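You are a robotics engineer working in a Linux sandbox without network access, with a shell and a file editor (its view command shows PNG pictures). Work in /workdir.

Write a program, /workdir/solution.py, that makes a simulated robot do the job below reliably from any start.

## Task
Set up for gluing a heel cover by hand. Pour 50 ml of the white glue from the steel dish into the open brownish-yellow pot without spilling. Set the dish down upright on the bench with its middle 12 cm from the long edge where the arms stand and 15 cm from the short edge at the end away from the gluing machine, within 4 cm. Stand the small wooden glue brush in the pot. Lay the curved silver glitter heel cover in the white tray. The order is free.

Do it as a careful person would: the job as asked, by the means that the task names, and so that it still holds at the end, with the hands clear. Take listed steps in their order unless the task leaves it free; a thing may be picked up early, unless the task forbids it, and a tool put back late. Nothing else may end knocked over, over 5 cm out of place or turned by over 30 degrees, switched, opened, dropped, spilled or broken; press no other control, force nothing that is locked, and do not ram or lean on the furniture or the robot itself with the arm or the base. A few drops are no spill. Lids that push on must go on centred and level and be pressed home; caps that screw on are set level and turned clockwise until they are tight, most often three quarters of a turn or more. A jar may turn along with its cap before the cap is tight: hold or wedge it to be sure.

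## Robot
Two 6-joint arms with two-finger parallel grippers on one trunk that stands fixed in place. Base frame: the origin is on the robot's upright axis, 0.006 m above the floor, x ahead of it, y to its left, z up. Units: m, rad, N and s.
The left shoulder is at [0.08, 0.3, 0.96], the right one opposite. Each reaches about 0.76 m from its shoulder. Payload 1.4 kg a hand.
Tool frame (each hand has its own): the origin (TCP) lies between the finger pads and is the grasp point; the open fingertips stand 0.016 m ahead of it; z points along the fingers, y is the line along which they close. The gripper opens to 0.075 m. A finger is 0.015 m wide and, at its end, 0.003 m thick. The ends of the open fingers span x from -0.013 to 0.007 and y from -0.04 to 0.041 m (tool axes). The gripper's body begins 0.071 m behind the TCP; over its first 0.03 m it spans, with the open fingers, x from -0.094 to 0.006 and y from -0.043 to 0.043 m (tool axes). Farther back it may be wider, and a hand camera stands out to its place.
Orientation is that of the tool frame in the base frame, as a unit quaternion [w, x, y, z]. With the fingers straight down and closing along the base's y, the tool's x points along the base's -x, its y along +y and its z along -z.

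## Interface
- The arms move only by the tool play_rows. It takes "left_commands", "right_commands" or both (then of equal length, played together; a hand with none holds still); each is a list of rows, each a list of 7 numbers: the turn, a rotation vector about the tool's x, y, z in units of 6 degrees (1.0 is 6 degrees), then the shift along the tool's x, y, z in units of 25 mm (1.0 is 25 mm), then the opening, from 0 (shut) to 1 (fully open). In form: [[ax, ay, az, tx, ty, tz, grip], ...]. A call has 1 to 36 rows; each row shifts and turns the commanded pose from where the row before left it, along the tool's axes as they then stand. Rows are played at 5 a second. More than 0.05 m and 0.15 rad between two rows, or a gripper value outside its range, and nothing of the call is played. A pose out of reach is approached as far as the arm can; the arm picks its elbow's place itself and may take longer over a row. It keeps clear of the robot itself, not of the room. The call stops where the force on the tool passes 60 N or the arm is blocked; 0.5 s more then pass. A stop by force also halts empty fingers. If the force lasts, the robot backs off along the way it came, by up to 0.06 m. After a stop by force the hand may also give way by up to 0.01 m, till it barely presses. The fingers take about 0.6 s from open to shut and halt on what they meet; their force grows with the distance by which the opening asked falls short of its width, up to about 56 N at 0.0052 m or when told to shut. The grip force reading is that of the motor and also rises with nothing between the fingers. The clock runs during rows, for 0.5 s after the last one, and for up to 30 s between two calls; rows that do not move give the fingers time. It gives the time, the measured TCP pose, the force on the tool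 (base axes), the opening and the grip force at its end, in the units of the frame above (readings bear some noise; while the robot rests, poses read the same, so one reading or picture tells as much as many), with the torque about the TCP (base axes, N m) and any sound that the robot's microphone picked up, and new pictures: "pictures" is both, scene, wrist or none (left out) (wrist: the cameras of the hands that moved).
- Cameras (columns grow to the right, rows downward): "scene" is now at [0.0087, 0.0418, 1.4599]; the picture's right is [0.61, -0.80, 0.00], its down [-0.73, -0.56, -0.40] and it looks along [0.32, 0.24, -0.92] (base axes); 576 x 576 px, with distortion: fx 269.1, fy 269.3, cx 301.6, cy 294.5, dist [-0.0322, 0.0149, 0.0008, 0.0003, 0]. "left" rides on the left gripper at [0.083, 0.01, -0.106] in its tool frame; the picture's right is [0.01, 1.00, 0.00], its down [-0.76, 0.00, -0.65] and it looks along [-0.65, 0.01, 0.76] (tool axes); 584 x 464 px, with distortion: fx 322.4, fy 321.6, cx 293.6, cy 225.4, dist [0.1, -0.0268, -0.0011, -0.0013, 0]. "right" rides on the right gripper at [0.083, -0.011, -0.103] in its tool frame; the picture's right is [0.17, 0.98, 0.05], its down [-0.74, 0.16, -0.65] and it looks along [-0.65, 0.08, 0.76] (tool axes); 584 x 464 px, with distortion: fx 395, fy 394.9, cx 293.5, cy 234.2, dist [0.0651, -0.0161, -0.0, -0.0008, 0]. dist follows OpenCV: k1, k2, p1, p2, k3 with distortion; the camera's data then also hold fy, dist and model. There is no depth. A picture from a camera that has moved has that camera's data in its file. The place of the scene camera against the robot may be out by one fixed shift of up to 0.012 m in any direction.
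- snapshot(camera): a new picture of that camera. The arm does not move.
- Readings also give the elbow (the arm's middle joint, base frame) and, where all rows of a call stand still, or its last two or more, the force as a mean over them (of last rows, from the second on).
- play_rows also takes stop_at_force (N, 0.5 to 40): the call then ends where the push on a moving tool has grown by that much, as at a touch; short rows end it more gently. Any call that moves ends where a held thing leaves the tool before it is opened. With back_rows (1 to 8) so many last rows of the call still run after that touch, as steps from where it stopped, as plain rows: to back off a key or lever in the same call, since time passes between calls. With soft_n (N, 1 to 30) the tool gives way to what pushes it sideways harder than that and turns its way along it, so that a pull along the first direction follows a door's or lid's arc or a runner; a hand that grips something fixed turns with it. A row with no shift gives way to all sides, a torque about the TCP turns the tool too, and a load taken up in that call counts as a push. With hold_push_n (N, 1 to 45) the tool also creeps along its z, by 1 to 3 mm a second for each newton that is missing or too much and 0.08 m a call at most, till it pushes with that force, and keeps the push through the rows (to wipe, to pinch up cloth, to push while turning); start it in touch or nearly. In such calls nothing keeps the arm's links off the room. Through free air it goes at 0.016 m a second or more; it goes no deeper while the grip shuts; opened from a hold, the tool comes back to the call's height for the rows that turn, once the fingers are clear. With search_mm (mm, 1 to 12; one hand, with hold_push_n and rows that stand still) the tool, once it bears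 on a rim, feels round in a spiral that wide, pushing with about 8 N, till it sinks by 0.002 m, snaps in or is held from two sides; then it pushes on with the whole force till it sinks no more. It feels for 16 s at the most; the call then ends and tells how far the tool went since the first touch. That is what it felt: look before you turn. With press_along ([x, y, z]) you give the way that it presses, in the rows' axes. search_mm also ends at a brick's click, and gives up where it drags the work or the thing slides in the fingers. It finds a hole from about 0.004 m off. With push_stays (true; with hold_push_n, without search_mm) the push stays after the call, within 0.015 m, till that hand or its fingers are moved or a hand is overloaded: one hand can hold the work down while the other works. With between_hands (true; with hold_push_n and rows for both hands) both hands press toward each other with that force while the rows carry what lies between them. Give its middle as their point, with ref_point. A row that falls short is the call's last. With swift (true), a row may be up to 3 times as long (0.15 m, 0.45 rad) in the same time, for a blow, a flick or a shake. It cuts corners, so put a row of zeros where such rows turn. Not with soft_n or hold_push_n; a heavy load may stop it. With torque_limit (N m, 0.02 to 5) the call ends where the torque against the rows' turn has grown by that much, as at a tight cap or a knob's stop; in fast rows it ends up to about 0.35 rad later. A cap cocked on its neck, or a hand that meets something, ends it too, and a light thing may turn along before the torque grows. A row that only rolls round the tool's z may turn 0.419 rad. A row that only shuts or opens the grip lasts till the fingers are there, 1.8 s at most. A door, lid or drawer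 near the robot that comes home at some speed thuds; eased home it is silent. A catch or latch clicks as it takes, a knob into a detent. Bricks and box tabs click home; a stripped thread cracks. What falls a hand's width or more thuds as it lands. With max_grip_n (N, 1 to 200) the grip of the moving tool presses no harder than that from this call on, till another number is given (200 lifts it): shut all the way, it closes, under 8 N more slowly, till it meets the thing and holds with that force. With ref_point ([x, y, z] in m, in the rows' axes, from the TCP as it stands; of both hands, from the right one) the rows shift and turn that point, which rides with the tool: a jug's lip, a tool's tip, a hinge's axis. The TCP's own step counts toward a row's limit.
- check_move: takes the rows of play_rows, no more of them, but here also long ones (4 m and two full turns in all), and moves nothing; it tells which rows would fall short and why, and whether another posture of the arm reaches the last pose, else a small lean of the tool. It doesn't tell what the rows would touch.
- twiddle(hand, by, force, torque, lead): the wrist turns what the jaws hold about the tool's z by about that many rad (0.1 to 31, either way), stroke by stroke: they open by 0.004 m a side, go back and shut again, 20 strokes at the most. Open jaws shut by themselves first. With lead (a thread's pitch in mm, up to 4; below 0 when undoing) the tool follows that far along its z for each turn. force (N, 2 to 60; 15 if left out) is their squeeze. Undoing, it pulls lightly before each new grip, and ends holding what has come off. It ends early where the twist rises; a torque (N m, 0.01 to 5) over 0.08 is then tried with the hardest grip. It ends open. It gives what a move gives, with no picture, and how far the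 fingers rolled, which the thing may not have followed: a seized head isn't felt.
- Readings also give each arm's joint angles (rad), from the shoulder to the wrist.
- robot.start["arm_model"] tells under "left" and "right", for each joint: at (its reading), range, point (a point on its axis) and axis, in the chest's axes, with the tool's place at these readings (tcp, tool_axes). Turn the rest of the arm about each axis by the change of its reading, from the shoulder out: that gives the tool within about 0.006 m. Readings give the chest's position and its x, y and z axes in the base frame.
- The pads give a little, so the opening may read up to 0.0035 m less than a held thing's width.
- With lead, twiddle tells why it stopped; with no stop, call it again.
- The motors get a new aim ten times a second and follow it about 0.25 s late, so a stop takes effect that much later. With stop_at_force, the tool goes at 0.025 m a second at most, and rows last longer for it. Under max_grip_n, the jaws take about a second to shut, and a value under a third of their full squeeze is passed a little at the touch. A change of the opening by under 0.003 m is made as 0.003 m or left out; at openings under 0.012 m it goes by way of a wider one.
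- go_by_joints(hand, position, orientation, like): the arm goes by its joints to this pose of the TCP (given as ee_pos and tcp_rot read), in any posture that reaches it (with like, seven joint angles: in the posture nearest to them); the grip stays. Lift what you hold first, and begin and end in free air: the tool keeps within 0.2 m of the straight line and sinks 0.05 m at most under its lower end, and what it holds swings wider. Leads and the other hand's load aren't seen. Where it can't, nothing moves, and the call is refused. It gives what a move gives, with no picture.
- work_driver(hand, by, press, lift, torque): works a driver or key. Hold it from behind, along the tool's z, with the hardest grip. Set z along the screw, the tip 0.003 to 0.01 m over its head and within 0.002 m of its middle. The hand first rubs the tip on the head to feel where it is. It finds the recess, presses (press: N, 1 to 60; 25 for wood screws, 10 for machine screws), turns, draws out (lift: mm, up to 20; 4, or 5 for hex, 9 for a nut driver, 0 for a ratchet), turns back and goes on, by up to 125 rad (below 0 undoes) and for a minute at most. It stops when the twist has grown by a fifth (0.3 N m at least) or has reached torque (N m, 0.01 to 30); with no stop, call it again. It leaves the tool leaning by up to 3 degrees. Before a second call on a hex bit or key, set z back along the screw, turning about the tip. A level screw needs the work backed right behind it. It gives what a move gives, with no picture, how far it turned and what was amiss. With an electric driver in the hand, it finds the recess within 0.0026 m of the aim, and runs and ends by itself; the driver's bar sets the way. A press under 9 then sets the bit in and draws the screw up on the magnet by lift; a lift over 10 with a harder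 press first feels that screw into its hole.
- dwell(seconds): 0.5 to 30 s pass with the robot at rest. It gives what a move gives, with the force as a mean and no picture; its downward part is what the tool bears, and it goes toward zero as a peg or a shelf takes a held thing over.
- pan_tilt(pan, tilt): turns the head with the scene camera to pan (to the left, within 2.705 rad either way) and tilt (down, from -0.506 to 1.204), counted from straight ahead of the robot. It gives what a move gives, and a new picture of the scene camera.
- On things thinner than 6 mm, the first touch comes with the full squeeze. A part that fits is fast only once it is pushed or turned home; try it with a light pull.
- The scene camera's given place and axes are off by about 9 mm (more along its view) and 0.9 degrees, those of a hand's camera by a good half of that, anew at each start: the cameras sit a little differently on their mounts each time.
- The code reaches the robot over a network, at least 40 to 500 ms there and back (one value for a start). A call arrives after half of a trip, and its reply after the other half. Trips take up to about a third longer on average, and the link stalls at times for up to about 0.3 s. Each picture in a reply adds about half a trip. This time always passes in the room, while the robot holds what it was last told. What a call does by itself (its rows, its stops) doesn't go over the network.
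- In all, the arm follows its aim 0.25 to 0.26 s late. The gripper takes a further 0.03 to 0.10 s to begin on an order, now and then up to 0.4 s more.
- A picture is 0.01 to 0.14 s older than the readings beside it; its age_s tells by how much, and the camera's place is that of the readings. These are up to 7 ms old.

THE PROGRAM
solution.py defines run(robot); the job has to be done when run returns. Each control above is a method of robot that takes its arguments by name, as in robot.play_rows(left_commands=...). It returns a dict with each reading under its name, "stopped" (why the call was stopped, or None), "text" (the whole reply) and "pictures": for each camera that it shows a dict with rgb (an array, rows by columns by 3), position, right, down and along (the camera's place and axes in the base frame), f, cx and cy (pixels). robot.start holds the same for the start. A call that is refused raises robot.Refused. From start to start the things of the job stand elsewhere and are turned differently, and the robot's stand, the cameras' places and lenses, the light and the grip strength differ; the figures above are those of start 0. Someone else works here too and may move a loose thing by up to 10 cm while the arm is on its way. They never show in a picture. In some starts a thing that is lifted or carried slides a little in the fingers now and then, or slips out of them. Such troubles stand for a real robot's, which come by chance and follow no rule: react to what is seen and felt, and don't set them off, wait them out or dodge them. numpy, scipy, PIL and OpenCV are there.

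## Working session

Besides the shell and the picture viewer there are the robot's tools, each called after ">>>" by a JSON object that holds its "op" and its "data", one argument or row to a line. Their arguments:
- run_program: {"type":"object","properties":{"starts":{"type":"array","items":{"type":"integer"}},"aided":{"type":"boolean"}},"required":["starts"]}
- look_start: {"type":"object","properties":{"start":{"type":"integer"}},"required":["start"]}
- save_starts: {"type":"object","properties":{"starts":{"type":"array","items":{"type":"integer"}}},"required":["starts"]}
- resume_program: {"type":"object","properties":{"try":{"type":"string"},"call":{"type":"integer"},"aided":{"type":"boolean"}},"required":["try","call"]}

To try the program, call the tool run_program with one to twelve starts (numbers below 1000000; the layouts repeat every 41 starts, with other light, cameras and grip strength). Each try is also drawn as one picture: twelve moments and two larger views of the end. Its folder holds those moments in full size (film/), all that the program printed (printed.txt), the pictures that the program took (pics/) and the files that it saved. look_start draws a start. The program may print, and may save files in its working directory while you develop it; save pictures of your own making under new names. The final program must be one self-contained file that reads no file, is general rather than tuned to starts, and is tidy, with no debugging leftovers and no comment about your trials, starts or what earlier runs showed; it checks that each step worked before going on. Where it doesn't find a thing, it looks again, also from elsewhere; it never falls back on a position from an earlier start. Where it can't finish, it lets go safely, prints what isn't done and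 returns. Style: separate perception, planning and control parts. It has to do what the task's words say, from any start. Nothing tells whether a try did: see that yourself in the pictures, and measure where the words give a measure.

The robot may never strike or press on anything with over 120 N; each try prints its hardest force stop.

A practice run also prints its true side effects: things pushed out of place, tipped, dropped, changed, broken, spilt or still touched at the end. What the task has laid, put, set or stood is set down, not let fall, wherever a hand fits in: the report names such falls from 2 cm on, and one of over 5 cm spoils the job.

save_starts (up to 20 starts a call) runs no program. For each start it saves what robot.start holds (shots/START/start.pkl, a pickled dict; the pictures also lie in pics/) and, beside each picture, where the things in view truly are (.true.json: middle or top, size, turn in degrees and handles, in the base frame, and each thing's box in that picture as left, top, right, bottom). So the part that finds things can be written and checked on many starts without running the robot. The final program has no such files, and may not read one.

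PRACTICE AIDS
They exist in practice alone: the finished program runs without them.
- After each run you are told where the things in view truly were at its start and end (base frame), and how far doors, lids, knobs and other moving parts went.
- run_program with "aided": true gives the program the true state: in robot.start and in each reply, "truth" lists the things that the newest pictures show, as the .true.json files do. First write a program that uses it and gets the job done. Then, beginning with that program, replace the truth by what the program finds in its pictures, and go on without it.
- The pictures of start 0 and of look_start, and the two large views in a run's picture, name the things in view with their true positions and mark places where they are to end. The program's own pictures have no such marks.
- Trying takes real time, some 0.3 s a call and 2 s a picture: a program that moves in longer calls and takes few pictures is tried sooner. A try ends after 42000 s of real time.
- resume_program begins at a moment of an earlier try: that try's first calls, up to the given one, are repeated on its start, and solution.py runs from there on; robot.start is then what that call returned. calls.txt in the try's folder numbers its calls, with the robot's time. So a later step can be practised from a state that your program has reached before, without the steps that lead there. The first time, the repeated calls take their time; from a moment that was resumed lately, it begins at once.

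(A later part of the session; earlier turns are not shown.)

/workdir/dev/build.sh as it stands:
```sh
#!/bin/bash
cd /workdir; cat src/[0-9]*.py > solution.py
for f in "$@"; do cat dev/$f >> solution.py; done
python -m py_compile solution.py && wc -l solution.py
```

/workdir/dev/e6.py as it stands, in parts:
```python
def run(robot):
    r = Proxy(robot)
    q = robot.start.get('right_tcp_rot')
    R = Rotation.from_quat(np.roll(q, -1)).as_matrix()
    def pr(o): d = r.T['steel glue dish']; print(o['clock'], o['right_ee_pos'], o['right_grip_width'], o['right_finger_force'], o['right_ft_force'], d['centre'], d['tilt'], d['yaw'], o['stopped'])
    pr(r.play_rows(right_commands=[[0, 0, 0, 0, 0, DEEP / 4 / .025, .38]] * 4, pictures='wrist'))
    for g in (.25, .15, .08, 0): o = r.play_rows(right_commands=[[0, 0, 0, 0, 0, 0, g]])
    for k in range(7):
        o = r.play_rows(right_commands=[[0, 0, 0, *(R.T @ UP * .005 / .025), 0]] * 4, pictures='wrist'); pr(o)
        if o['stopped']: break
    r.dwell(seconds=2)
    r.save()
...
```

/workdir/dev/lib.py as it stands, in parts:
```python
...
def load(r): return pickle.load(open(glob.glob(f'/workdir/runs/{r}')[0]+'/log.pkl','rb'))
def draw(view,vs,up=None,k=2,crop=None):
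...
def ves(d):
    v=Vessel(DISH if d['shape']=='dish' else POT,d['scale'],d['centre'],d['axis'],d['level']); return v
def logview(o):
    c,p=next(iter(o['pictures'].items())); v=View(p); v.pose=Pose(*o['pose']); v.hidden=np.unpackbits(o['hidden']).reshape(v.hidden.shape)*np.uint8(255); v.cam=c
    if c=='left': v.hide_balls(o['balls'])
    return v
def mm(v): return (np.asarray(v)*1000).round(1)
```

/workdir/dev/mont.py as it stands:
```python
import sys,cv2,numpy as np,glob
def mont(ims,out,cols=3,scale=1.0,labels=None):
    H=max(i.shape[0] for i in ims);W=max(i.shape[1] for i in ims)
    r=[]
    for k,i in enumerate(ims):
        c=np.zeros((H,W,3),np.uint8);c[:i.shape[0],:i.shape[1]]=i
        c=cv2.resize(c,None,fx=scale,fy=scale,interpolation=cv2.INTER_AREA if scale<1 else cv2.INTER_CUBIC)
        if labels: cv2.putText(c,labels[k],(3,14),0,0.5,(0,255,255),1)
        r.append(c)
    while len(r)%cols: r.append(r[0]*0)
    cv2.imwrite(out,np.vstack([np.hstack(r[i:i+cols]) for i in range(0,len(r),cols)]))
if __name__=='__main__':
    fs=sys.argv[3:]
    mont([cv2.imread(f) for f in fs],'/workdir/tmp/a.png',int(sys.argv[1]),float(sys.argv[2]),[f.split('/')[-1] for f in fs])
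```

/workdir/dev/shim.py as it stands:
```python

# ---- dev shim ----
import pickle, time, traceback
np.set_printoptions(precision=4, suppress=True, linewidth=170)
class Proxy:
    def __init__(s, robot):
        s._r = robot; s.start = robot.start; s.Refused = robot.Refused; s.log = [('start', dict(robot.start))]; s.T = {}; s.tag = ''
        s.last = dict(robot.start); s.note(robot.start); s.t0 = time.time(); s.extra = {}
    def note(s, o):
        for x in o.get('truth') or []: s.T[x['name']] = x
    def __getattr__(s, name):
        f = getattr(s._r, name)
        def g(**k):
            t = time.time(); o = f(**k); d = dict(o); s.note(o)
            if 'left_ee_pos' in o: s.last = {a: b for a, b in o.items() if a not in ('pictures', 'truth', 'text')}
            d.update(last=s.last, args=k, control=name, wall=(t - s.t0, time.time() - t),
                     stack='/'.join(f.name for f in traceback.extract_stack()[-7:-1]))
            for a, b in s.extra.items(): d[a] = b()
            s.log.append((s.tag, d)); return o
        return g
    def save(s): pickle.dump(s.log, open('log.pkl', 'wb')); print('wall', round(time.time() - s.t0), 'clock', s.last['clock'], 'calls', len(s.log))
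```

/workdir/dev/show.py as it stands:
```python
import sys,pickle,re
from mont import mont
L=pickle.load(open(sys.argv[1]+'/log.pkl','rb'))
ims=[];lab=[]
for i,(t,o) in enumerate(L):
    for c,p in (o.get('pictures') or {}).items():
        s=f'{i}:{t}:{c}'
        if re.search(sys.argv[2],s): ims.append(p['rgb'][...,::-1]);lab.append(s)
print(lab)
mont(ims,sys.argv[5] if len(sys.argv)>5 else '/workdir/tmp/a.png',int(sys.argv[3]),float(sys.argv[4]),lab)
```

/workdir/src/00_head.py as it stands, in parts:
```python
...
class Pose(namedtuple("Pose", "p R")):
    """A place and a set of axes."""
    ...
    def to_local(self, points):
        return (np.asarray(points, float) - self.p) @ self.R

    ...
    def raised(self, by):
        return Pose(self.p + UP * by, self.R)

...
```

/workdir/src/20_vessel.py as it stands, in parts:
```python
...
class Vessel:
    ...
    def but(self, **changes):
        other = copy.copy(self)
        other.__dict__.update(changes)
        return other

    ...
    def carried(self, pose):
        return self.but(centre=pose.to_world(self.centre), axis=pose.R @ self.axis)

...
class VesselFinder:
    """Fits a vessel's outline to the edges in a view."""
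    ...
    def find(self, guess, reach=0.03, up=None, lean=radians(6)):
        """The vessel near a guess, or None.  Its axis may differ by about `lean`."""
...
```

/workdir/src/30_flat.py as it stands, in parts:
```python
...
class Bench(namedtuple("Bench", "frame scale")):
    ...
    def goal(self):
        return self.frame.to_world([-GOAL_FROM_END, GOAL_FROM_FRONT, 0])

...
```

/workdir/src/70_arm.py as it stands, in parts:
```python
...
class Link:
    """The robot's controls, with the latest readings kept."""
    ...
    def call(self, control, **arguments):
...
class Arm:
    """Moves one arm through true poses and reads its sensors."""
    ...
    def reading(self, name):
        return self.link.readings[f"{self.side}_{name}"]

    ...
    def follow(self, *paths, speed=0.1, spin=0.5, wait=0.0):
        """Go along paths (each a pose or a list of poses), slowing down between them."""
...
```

```bash
cd /workdir && cut -c1-190 runs/014_start3/trace.txt | tail -n +121; cat runs/014_start3/printed.txt | tail -5; cd dev && python show.py ../runs/014_start3 '^(5|7|16|141|145|161|172|196|208|220|231):' 4 0.75
```

```text
[244  446.7] note dish [ 0.611 -0.199  0.795] d 0.17 sup 0.88 lev 25.5 ml 68.1 shore 0.32 err [-1.4  5.2 17.1] [-3.7 -4.9]
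[247  450.4] note dish [ 0.611 -0.198  0.794] d 0.16 sup 0.95 lev 25.5 ml 68.5 shore 0.26 err [-1.4  5.9 15.7] [-3.6 -5. ]
[254  460.0] set_grip None right lag [2.5 0.3 2.7] z 31.6 Fz 1.6 M 0.06 g 4.3 57.5
[256  461.7] hold [ -0.  -49.    8.3] axis [0.0552 0.0092 0.9984] sup 0.95 lev 25.5 ml 68.5 shore 0.26
[258  470.0] hold [ -0.  -49.    8.3] axis [ 0.0552 -0.0011  0.9985] sup 0.95 lev 25.5 ml 68.5 shore 0.26
[261  475.8] touch_down True right lag [-1.   0.2  2.8] z 38.9 Fz 0.8 M 0.04 g 3.8 58.4
[265  480.1] set_grip None right lag [2.3 0.7 7.3] z 43.4 Fz 1.1 M -0.02 g 27.8 0.1
[269  486.9] note dish [ 0.776 -0.276  0.801] d 0.22 sup 0.92 lev 25.9 ml 66.0 shore 0.76 err [ 1.3  6.1 23.4] [-4.  -2.5]
[269  486.9] ===== standing the brush in the pot
[271  490.6] note pot [ 0.612 -0.071  0.822] d 0.24 sup 0.88 err [-0.9 16.7 21.9] [-0.9 -1.2]
[273  494.9] note brush [ 0.531 -0.184  0.782] d 0.26 yaw 108 size 0.961 score 0.79 err [ 6.1  4.9 19.5] 
[273  494.9] plan_brush (0.28, 11, False) 0.6s
[279  504.0] note brush [ 0.526 -0.192  0.782] d 0.16 yaw 109 size 0.943 score 0.80 err [ 0.8 -3.3 19.5] 
[283  508.6] note brush [ 0.524 -0.193  0.782] d 0.15 yaw 108 size 0.936 score 0.80 err [-1.3 -3.9 19.5] 
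[286  513.5] touch_down True right lag [ 0.2 -0.6  2.7] z 19.9 Fz -1.0 M -0.01 g 26.4 0.0
[289  516.4] set_grip None right lag [-0.8 -0.1  1.5] z 18.7 Fz -1.6 M -0.02 g 0.0 40.7
[291  518.5] set_grip None right lag [-2.   0.2  2. ] z 19.2 Fz -1.3 M -0.04 g 26.1 0.1
[291  518.5] !! do Trouble the fingers missed the brush
[291  518.5] RECOVER Trouble('the fingers missed the brush')
[292  520.6] ===== standing the brush in the pot
[294  526.2] note pot [ 0.613 -0.07   0.821] d 0.23 sup 0.90 err [-0.1 18.4 20.9] [-1.3 -0.8]
[296  530.4] note brush [ 0.529 -0.184  0.782] d 0.26 yaw 108 size 0.962 score 0.79 err [ 4.5  5.  19.5] 
[296  530.4] plan_brush (0.28, 11, False) 0.5s
[302  539.5] note brush [ 0.526 -0.192  0.782] d 0.16 yaw 108 size 0.939 score 0.81 err [ 0.8 -3.  19.5] 
[304  541.4] note brush [ 0.525 -0.192  0.782] d 0.15 yaw 108 size 0.931 score 0.80 err [-0.5 -3.5 19.5] 
[310  549.6] touch_down True right lag [ 2.3 -2.3  6.1] z 27.5 Fz 0.1 M -0.01 g 25.8 0.1
[313  552.8] set_grip None right lag [ 4.  -1.1  8.7] z 30.1 Fz 0.5 M 0.02 g 0.0 44.8
[315  554.9] set_grip None right lag [ 2.8 -1.8  9. ] z 30.4 Fz -0.3 M -0.01 g 26.1 0.1
[315  554.9] !! do Trouble the fingers missed the brush
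[315  554.9] RECOVER Trouble('the fingers missed the brush')
[316  556.8] ===== standing the brush in the pot
[318  562.5] note pot [ 0.613 -0.07   0.821] d 0.23 sup 0.91 err [-0.4 18.1 20.8] [-1.2 -0.9]
[320  566.6] note brush [ 0.531 -0.184  0.782] d 0.26 yaw 108 size 0.961 score 0.79 err [ 5.7  4.6 19.5] 
[320  566.6] plan_brush (0.28, 11, False) 0.6s
[324  573.5] note brush [ 0.525 -0.192  0.782] d 0.15 yaw 107 size 0.942 score 0.81 err [ 0.4 -2.7 19.5] 
[328  577.8] note brush [ 0.523 -0.19   0.782] d 0.16 yaw 108 size 0.934 score 0.80 err [-1.5 -1.3 19.5] 
[334  586.1] touch_down True right lag [-0.5  0.2  2.6] z 20.2 Fz -0.8 M 0.01 g 26.4 0.1
[337  589.7] set_grip None right lag [-0.4  0.2  2.7] z 20.3 Fz -0.5 M 0.07 g 0.0 40.9
[339  591.8] set_grip None right lag [-0.4  0.3  2.7] z 20.3 Fz -0.5 M 0.0 g 26.1 0.1
[339  591.8] !! do Trouble the fingers missed the brush
[339  591.8] RECOVER Trouble('the fingers missed the brush')
[340  594.0] ===== standing the brush in the pot
[342  599.6] note pot [ 0.612 -0.07   0.82 ] d 0.24 sup 0.90 err [-0.5 18.3 20.3] [-1.4 -0.7]
[344  603.8] note brush [ 0.531 -0.184  0.782] d 0.26 yaw 108 size 0.961 score 0.79 err [ 5.7  4.7 19.5] 
[344  603.8] plan_brush (0.28, 11, False) 0.6s
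[349  612.2] note brush [ 0.525 -0.192  0.782] d 0.15 yaw 108 size 0.942 score 0.81 err [ 0.2 -2.8 19.5] 
[352  615.4] note brush [ 0.524 -0.192  0.782] d 0.15 yaw 108 size 0.937 score 0.80 err [-1.4 -3.1 19.5] 
[358  623.6] touch_down True right lag [ 0.3 -0.4  2.7] z 20.6 Fz -0.6 M -0.02 g 26.4 0.0
[361  626.8] set_grip None right lag [ 1.2 -0.2  3.4] z 21.3 Fz 0.3 M 0.05 g 0.0 40.3
[363  628.9] set_grip None right lag [ 1.1 -0.2  3.5] z 21.4 Fz -0.1 M 0.02 g 26.1 0.1
[363  628.9] !! do Trouble the fingers missed the brush
[363  628.9] RECOVER Trouble('the fingers missed the brush')
[367  639.4] note pot [ 0.613 -0.071  0.82 ] d 0.25 sup 0.89 err [-0.1 17.4 20.2] [-1.1 -0.9]
[367  639.4] dump -0.5318747490916979
[378  656.1] set_grip None right lag [-0.1  1.  -3.9] z 67.0 Fz 0.5 M 0.01 g 5.5 58.1
[380  659.7] !! play Trouble the right arm stopped: stopped in row 7 (right hand): the held thing left the tool; the commanded pose is now the measured one
             ~^^^^^^^^^
  File "solution.py", line 1414, in play
    raise Trouble(f"the {self.side} arm stopped: {reply['stopped'] or 'out of reach'}")
<run_path>.Trouble: the right arm stopped: stopped in row 7 (right hand): the held thing left the tool; the commanded pose is now the measured one
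wall 864 clock 659.7 calls 381
['5::right', '7::right', '16:LayCover:right', '141:PourGlue:right', '145:PourGlue:right', '161:PourGlue:right', '172:PourGlue:right', '196:PourGlue:right', '208:PourGlue:right', '220:PlaceDish:right', '231:PlaceDish:right']
```

View /workdir/tmp/a.png

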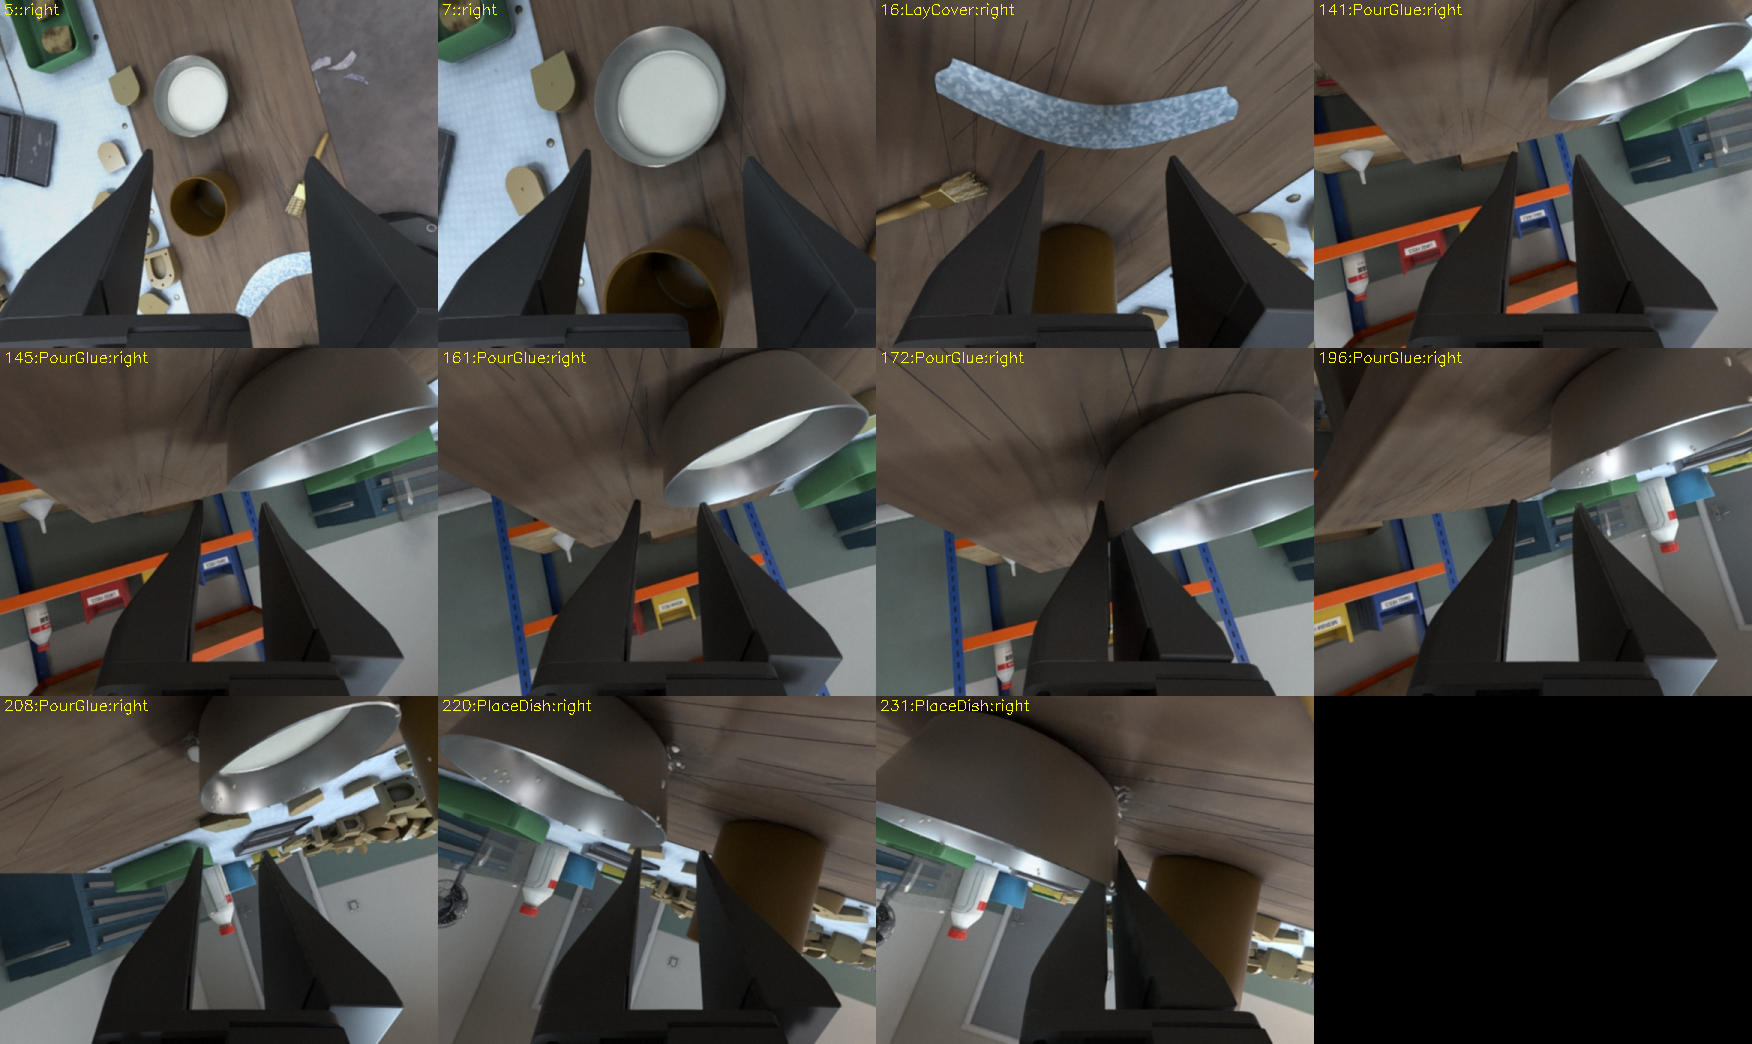

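```bash
cd /workdir/dev && cat > t_x.py <<'E'
from lib import *
L=load('014_start3'); ims=[];lab=[]
for i in (172,231,256,258):
    o=L[i][1]; v=logview(o); T=Pose(*o['tools']['right']); d=ves(o['in_hand']).carried(T)
    f=VesselFinder(v).find(d.but(level=None),0.02)
    print(i, f and (f.support, mm(T.to_local(f.p)), mm(T.to_local(d.p)), f.axis, d.axis))
    im=draw(v,[d.but(level=None)],k=2); im=(255*(im/255.)**.7).astype(np.uint8)
    ims.append(im[:640,(0 if i>200 else 400):][:,:768]); lab.append(str(i))
mont(ims,'/workdir/tmp/a.png',2,0.9,lab)
for i in list(range(169,176))+list(range(229,234))+list(range(254,259)):
    o=L[i][1]; print(i,o['control'],len(o['args'].get('right_commands',[])),o['last']['clock'],o['last']['right_ee_pos'],o['last']['right_grip_width'],o['last']['right_finger_force'],o.get('sound'))
print(L[174][1]['text'][:600])
E
python t_x.py
```

```text
172 (np.float64(0.7361111111111112), array([-42.9,  57.9,  44.4]), array([-1.2, 52.1,  7.4]), array([ 0.0547, -0.0468,  0.9974]), array([0.0648, 0.0114, 0.9978]))
231 (np.float64(0.6976744186046512), array([-17.1, -61.5,  36.4]), array([  0.5, -49.6,   8.1]), array([0.0569, 0.0094, 0.9983]), array([0.051 , 0.0092, 0.9987]))
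256 (np.float64(0.5694444444444444), array([ 25.5, -62.8, -13.4]), array([ -0. , -49. ,   8.3]), array([0.081 , 0.0007, 0.9967]), array([0.0552, 0.0092, 0.9984]))
258 (np.float64(0.5980392156862745), array([-25.6, -63. ,  47.9]), array([ -0. , -49. ,   8.3]), array([ 0.0746, -0.0306,  0.9967]), array([ 0.0552, -0.0011,  0.9985]))
169 play_rows 1 288.5 [0.6657, -0.2133, 0.8036] 0.0038 57.5 None
170 play_rows 1 289.4 [0.6657, -0.2133, 0.8036] 0.0035 58.6 None
171 play_rows 5 291.2 [0.6534, -0.2169, 0.8061] 0.0035 57.8 None
172 snapshot 0 291.2 [0.6534, -0.2169, 0.8061] 0.0035 57.8 None
173 play_rows 25 295.5 [0.6651, -0.2126, 0.908] 0.0 42.8 None
174 go_by_joints 0 296.4 [0.6651, -0.2129, 0.908] 0.0 42.4 None
175 play_rows 0 301.1 [0.6651, -0.2129, 0.908] 0.0 42.3 None
229 play_rows 1 420.7 [0.6214, -0.1862, 0.8071] 0.0052 57.7 None
230 play_rows 5 422.5 [0.6111, -0.1878, 0.8102] 0.0052 57.7 None
231 snapshot 0 422.5 [0.6111, -0.1878, 0.8102] 0.0052 57.7 None
232 play_rows 27 426.9 [0.619, -0.185, 0.909] 0.0 44.2 None
233 go_by_joints 0 427.9 [0.619, -0.1846, 0.9091] 0.0 44.4 None
254 play_rows 1 460.0 [0.5745, -0.1677, 0.808] 0.0043 57.5 None
255 play_rows 5 461.7 [0.5637, -0.1704, 0.8118] 0.0043 58.8 None
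256 snapshot 0 461.7 [0.5637, -0.1704, 0.8118] 0.0043 58.8 None
257 play_rows 30 470.0 [0.74, -0.2565, 0.8285] 0.0038 58.6 None
258 snapshot 0 470.0 [0.74, -0.2565, 0.8285] 0.0038 58.6 None
clock: 296.4
left_ee_pos: [0.5346, 0.0312, 1.0539]
left_tcp_rot: [0.271, 0.846, 0.42, 0.186]
left_ft_force: [0.4, 0.7, 1.1]
left_moment: [-0.04, -0.02, -0.01]
left_grip_width: 0.0751
left_finger_force: 0.0
left_joint angles: [0.616, 0.497, 0.0, 1.127, 0.85, 1.637, -1.627]
left_elbow: [0.179, 0.2161, 1.1919]
right_ee_pos: [0.6651, -0.2129, 0.908]
right_tcp_rot: [0.386, 0.389, 0.837, -0.014]
right_ft_force: [0.1, -0.4, -0.3]
right_moment: [-0.01, 0.02, -0.02]
right_grip_width: 0.0
right_finger_force: 42.4
right_joint angles: [0.215, 0.932, 0.0, 0.901, 0.644, 2.039, 0.922]
right_elbow: [0.287, -0
```

View /workdir/tmp/a.png

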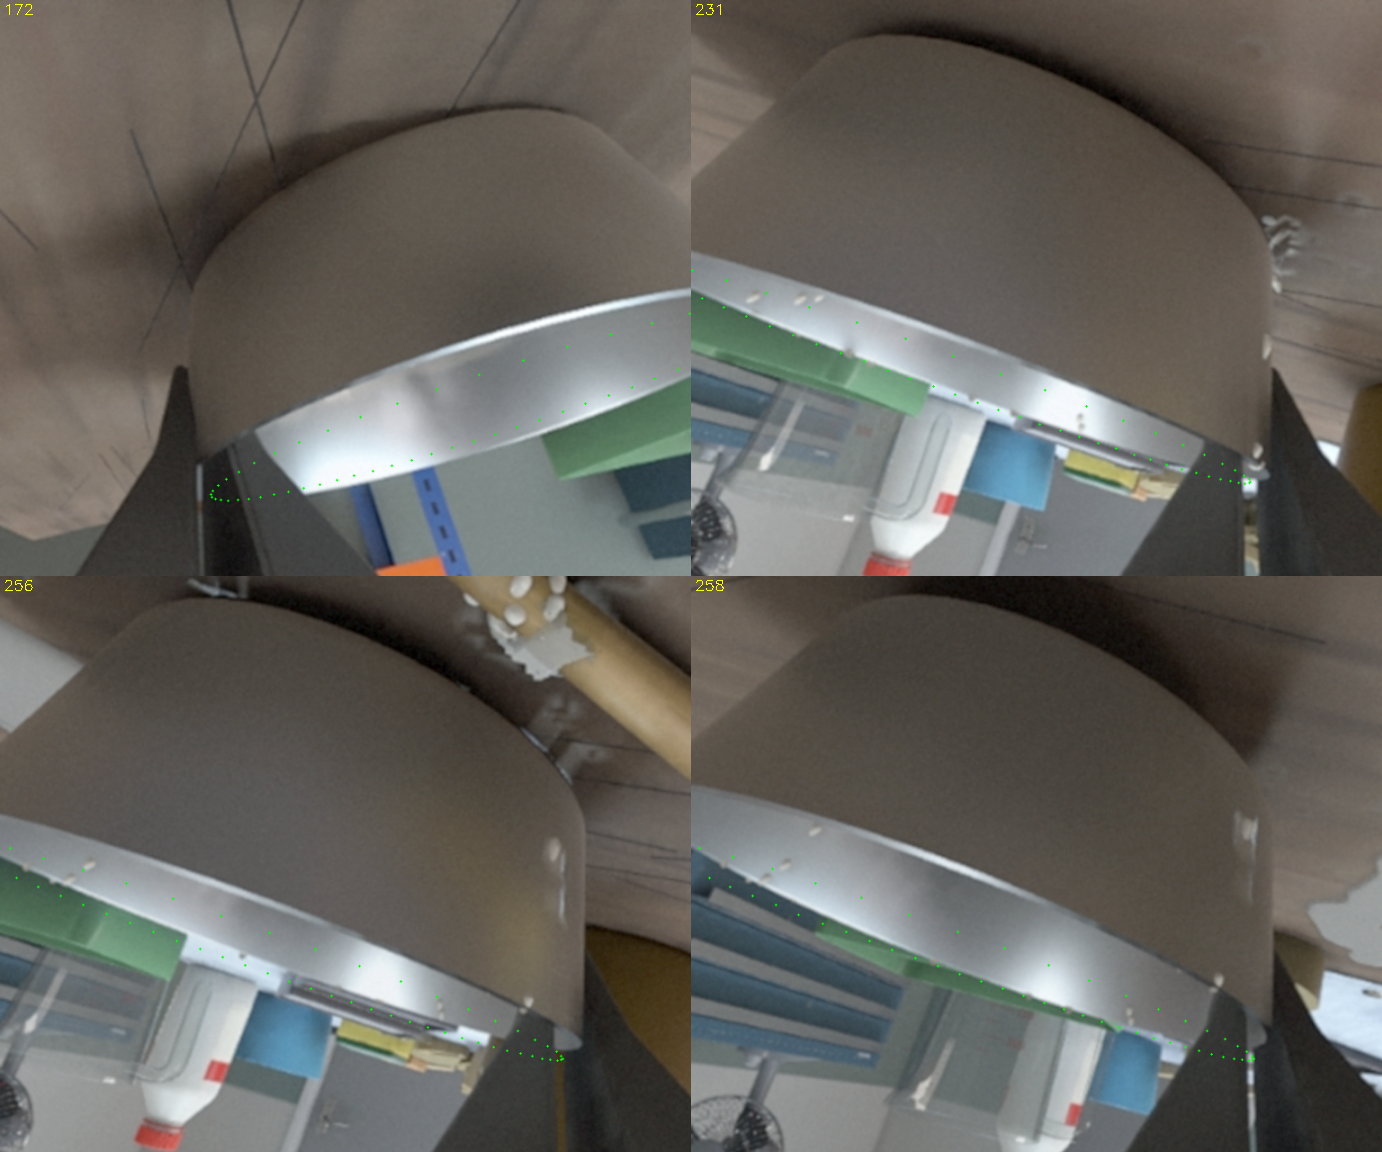

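```bash
cd /workdir && cat > dev/e7.py <<'E'

def run(robot):
    r = Proxy(robot); link = Link(r); arm = Arm(link, 'right'); arm.grip = 0.0
    try:
        for i in range(9):
            arm.follow(arm.goal.raised(0.011), speed=0.07)
            print(i, arm.reading('ee_pos'), arm.opening, arm.reading('ft_force'), arm.reading('moment'))
            link.call('snapshot', camera='right'); link.call('snapshot', camera='left')
    except Trouble as e:
        print(e); link.call('snapshot', camera='right'); link.call('snapshot', camera='left')
    r.save()
E
dev/build.sh shim.py e7.py; grep -h "set_grip" runs/01[34]_start*/trace.txt runs/01[0-3]*/printed.txt | awk '$NF>50' | cut -c1-150
```

```text
2095 solution.py
[ 74  130.8] set_grip None right lag [1.4 0.4 0.3] z 36.9 Fz -0.1 M -0.03 g 3.1 52.9
[126  234.3] set_grip None right lag [ 1.2 -0.8  2.1] z 14.4 Fz 4.7 M 0.07 g 6.6 53.4
[158  284.0] set_grip None right lag [1.6 0.4 2.2] z 14.1 Fz 5.0 M 0.11 g 6.2 52.9
[186  327.2] set_grip None right lag [1.5 0.7 2.5] z 14.5 Fz 3.3 M 0.09 g 6.6 53.0
[214  372.0] set_grip None right lag [-0.5 -1.7  2. ] z 14.4 Fz 4.1 M 0.05 g 6.2 52.8
[232  402.3] set_grip None right lag [-0.8 -0.7 -0.9] z 71.0 Fz 0.8 M -0.01 g 6.2 52.9
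[ 88  156.1] set_grip None right lag [0.7 0.4 1.4] z 40.6 Fz 1.6 M 0.02 g 4.3 53.1
[164  320.4] set_grip None right lag [-0.5  1.   2.3] z 25.1 Fz 2.0 M 0.07 g 5.8 53.3
[192  360.6] set_grip None right lag [ 0.6 -0.4  2.4] z 25.2 Fz 2.6 M 0.01 g 5.8 53.3
[223  404.4] set_grip None right lag [1.3 0.1 2.5] z 25.3 Fz 4.2 M 0.08 g 4.7 53.2
[256  449.9] set_grip None right lag [ 2.1 -0.6  2.7] z 25.3 Fz 3.4 M 0.07 g 4.7 53.5
[170  289.4] set_grip None right lag [-0.9 -0.1 -1.9] z 27.2 Fz 0.5 M 0.14 g 3.5 58.6
[229  420.7] set_grip None right lag [1.8 0.4 0.7] z 30.7 Fz 0.9 M 0.13 g 5.2 57.7
[254  460.0] set_grip None right lag [2.5 0.3 2.7] z 31.6 Fz 1.6 M 0.06 g 4.3 57.5
[378  656.1] set_grip None right lag [-0.1  1.  -3.9] z 67.0 Fz 0.5 M 0.01 g 5.5 58.1
[ 34   64.9] set_grip None right lag [19.9  4.8 26.3] z 17.2 Fz 9.8 M -0.01 g 2.2 59.2
[ 79  134.7] set_grip None right lag [4.8 0.5 2.7] z 40.4 Fz 1.7 M 0.08 g 4.6 59.0
[130  232.6] set_grip None right lag [-0.5  1.1  2.5] z 19.5 Fz 2.8 M -0.06 g 7.1 58.7
[157  273.2] set_grip None right lag [0.4 1.8 2.3] z 19.4 Fz 4.3 M 0.01 g 7.0 58.5
[188  321.6] set_grip None right lag [1.3 1.1 2.9] z 20.1 Fz 0.1 M -0.06 g 7.1 59.0
[221  381.8] set_grip None right lag [-0.8  1.8  2.2] z 19.5 Fz 3.7 M -0.09 g 7.0 58.7
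[255  440.0] set_grip None right lag [ 1.1  4.2 -0.6] z 74.1 Fz 3.1 M 0.03 g 6.9 58.8
[ 32   60.1] set_grip None right lag [ 2.9  6.7 26.2] z 10.6 Fz 11.6 M 0.13 g 2.4 56.2
[135  248.1] set_grip None right lag [1.6 0.8 0.9] z 39.9 Fz 0.8 M -0.03 g 3.6 56.6
[196  370.0] set_grip None right lag [ 1.  -0.6 -2.4] z 37.2 Fz -0.6 M -0.07 g 4.5 56.0
[244  468.4] set_grip None right lag [0.2 0.6 2. ] z 16.3 Fz 1.5 M 0.02 g 6.3 56.5
[283  530.1] set_grip None right lag [3.1 2.3 2. ] z 14.2 Fz 2.0 M -0.07 g 6.3 55.7
[318  599.3] set_grip None right lag [1.9 1.6 1.9] z 14.3 Fz 2.1 M 0.02 g 6.6 56.4
[352  667.2] set_grip None right lag [2.8 1.7 2. ] z 14.3 Fz 2.9 M -0.01 g 6.3 55.7
[ 75  122.1] set_grip None right lag [ 1.  -1.  -0.2] z 35.8 Fz -0.3 M -0.03 g 2.6 58.1
[130  218.6] set_grip None right lag [2.3 0.8 2.4] z 13.9 Fz 2.4 M 0.08 g 5.5 58.4
```

>>> {"op": "resume_program", "data": {
  "try": "014_start3",
  "call": 172,
  "aided": true
}}

```text
start 3: the program ran to its end; ended at 309 s after 28 calls; force stops 0; side effects: spilled 31 ml or g; something was spilt; picture: runs/015_start3/film.png
truly, at the start (base frame, m): steel glue dish middle [0.712, -0.189, 0.778], turned -103.0 degrees; yellow glue pot middle [0.613, -0.088, 0.8], turned 50.0 degrees; bench back strip top [0.35, 0.069, 0.757], turned 141.0 degrees; glue brush middle [0.525, -0.189, 0.762], turned 103.0 degrees; long glitter heel cover middle [0.472, -0.041, 0.758], its own corners [[0.503, -0.014, 0.757], [0.471, 0.035, 0.757], [0.427, -0.101, 0.758], [0.481, -0.08, 0.757]], 100% lying open; white work tray middle [0.309, 0.058, 0.772], turned -47.0 degrees; batch card middle [0.372, 0.291, 0.766], turned 150.0 degrees; glued block of batch cards middle [0.373, 0.284, 0.762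], turned 143.0 degrees; tally sheet middle [0.448, 0.406, 0.77], its own corners [[0.558, 0.429, 0.77], [0.463, 0.518, 0.77], [0.338, 0.384, 0.77], [0.433, 0.295, 0.77]], 100% lying open; tally book middle [0.459, 0.418, 0.764], turned 137.0 degrees; rubber stamp middle [0.497, 0.177, 0.798], turned 111.0 degrees; yellow pull ring middle [0.36, 0.457, 0.76], turned 149.0 degrees; large shoe heel middle [0.559, 0.235, 0.77], turned 14.0 degrees; glue pot lid middle [0.352, 0.527, 0.762], turned 141.0 degrees; medium shoe heel middle [0.603, 0.477, 0.768], turned 61.0 degrees; small shoe heel middle [0.601, 0.121, 0.767], turned 1.0 degrees
truly, at the end (base frame, m): steel glue dish middle [0.634, -0.25, 0.778], turned -43.0 degrees; yellow glue pot middle [0.613, -0.088, 0.8], turned 50.0 degrees; bench back strip top [0.35, 0.069, 0.757], turned 141.0 degrees; glue brush middle [0.525, -0.189, 0.762], turned 103.0 degrees; long glitter heel cover middle [0.449, -0.14, 0.756], its own corners [[0.475, -0.108, 0.757], [0.436, -0.066, 0.757], [0.416, -0.206, 0.75], [0.465, -0.177, 0.758]], 100% lying open; white work tray middle [0.309, 0.058, 0.772], turned -47.0 degrees; medium shoe heel middle [0.819, -0.143, 0.768], turned 148.0 degrees; small shoe heel middle [0.788, -0.038, 0.767], turned -33.0 degrees; large shoe heel middle [0.62, 0.061, 0.765], turned 144.0 degrees; medium shoe heel middle [0.679, 0.035, 0.764], turned 163.0 degrees; rubber stamp middle [0.497, 0.177, 0.798], turned 111.0 degrees; small shoe heel middle [0.601, 0.121, 0.767], turned 1.0 degrees; medium shoe heel middle [0.687, 0.087, 0.768], turned -20.0 degrees; scorched heel middle [0.955, -0.143, 0.771], turned 41.0 degrees; large shoe heel middle [0.559, 0.235, 0.77], turned 14.0 degrees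; medium shoe heel middle [0.672, 0.199, 0.768], turned -91.0 degrees
0 [0.6512, -0.2177, 0.8148] 0.0035 [0.0, 0.6, -4.4] [-0.05, -0.03, -0.06]
1 [0.6503, -0.218, 0.8259] 0.0035 [-6.1, -1.5, -4.3] [-0.07, -0.03, -0.08]
2 [0.6509, -0.2182, 0.8362] 0.0035 [0.1, 0.0, -4.2] [-0.02, -0.06, -0.03]
3 [0.6505, -0.2183, 0.8482] 0.0035 [1.3, -0.2, -4.2] [-0.06, -0.01, -0.04]
4 [0.6513, -0.2178, 0.8638] 0.0023 [1.0, 0.9, -3.6] [-0.08, 0.05, -0.03]
5 [0.6489, -0.2185, 0.8697] 0.002 [-2.1, -0.6, -4.8] [-0.04, -0.01, -0.05]
6 [0.6489, -0.2188, 0.8791] 0.002 [1.1, 0.3, -4.8] [-0.07, -0.08, -0.05]
7 [0.6487, -0.2186, 0.8893] 0.002 [0.2, 0.3, -3.9] [-0.09, 0.0, -0.04]
the right arm stopped: stopped in row 2 (right hand): the held thing left the tool; the commanded pose is now the measured one
wall 171 clock 308.5 calls 29
```

```bash
cd /workdir/dev && python show.py ../runs/015_start3 '^(2|8|11|14|17|20|23|27|12|15|24|28):' 4 0.7
```

```text
['2::right', '8::right', '11::right', '12::left', '14::right', '15::left', '17::right', '20::right', '23::right', '24::left', '27::right', '28::left']
```

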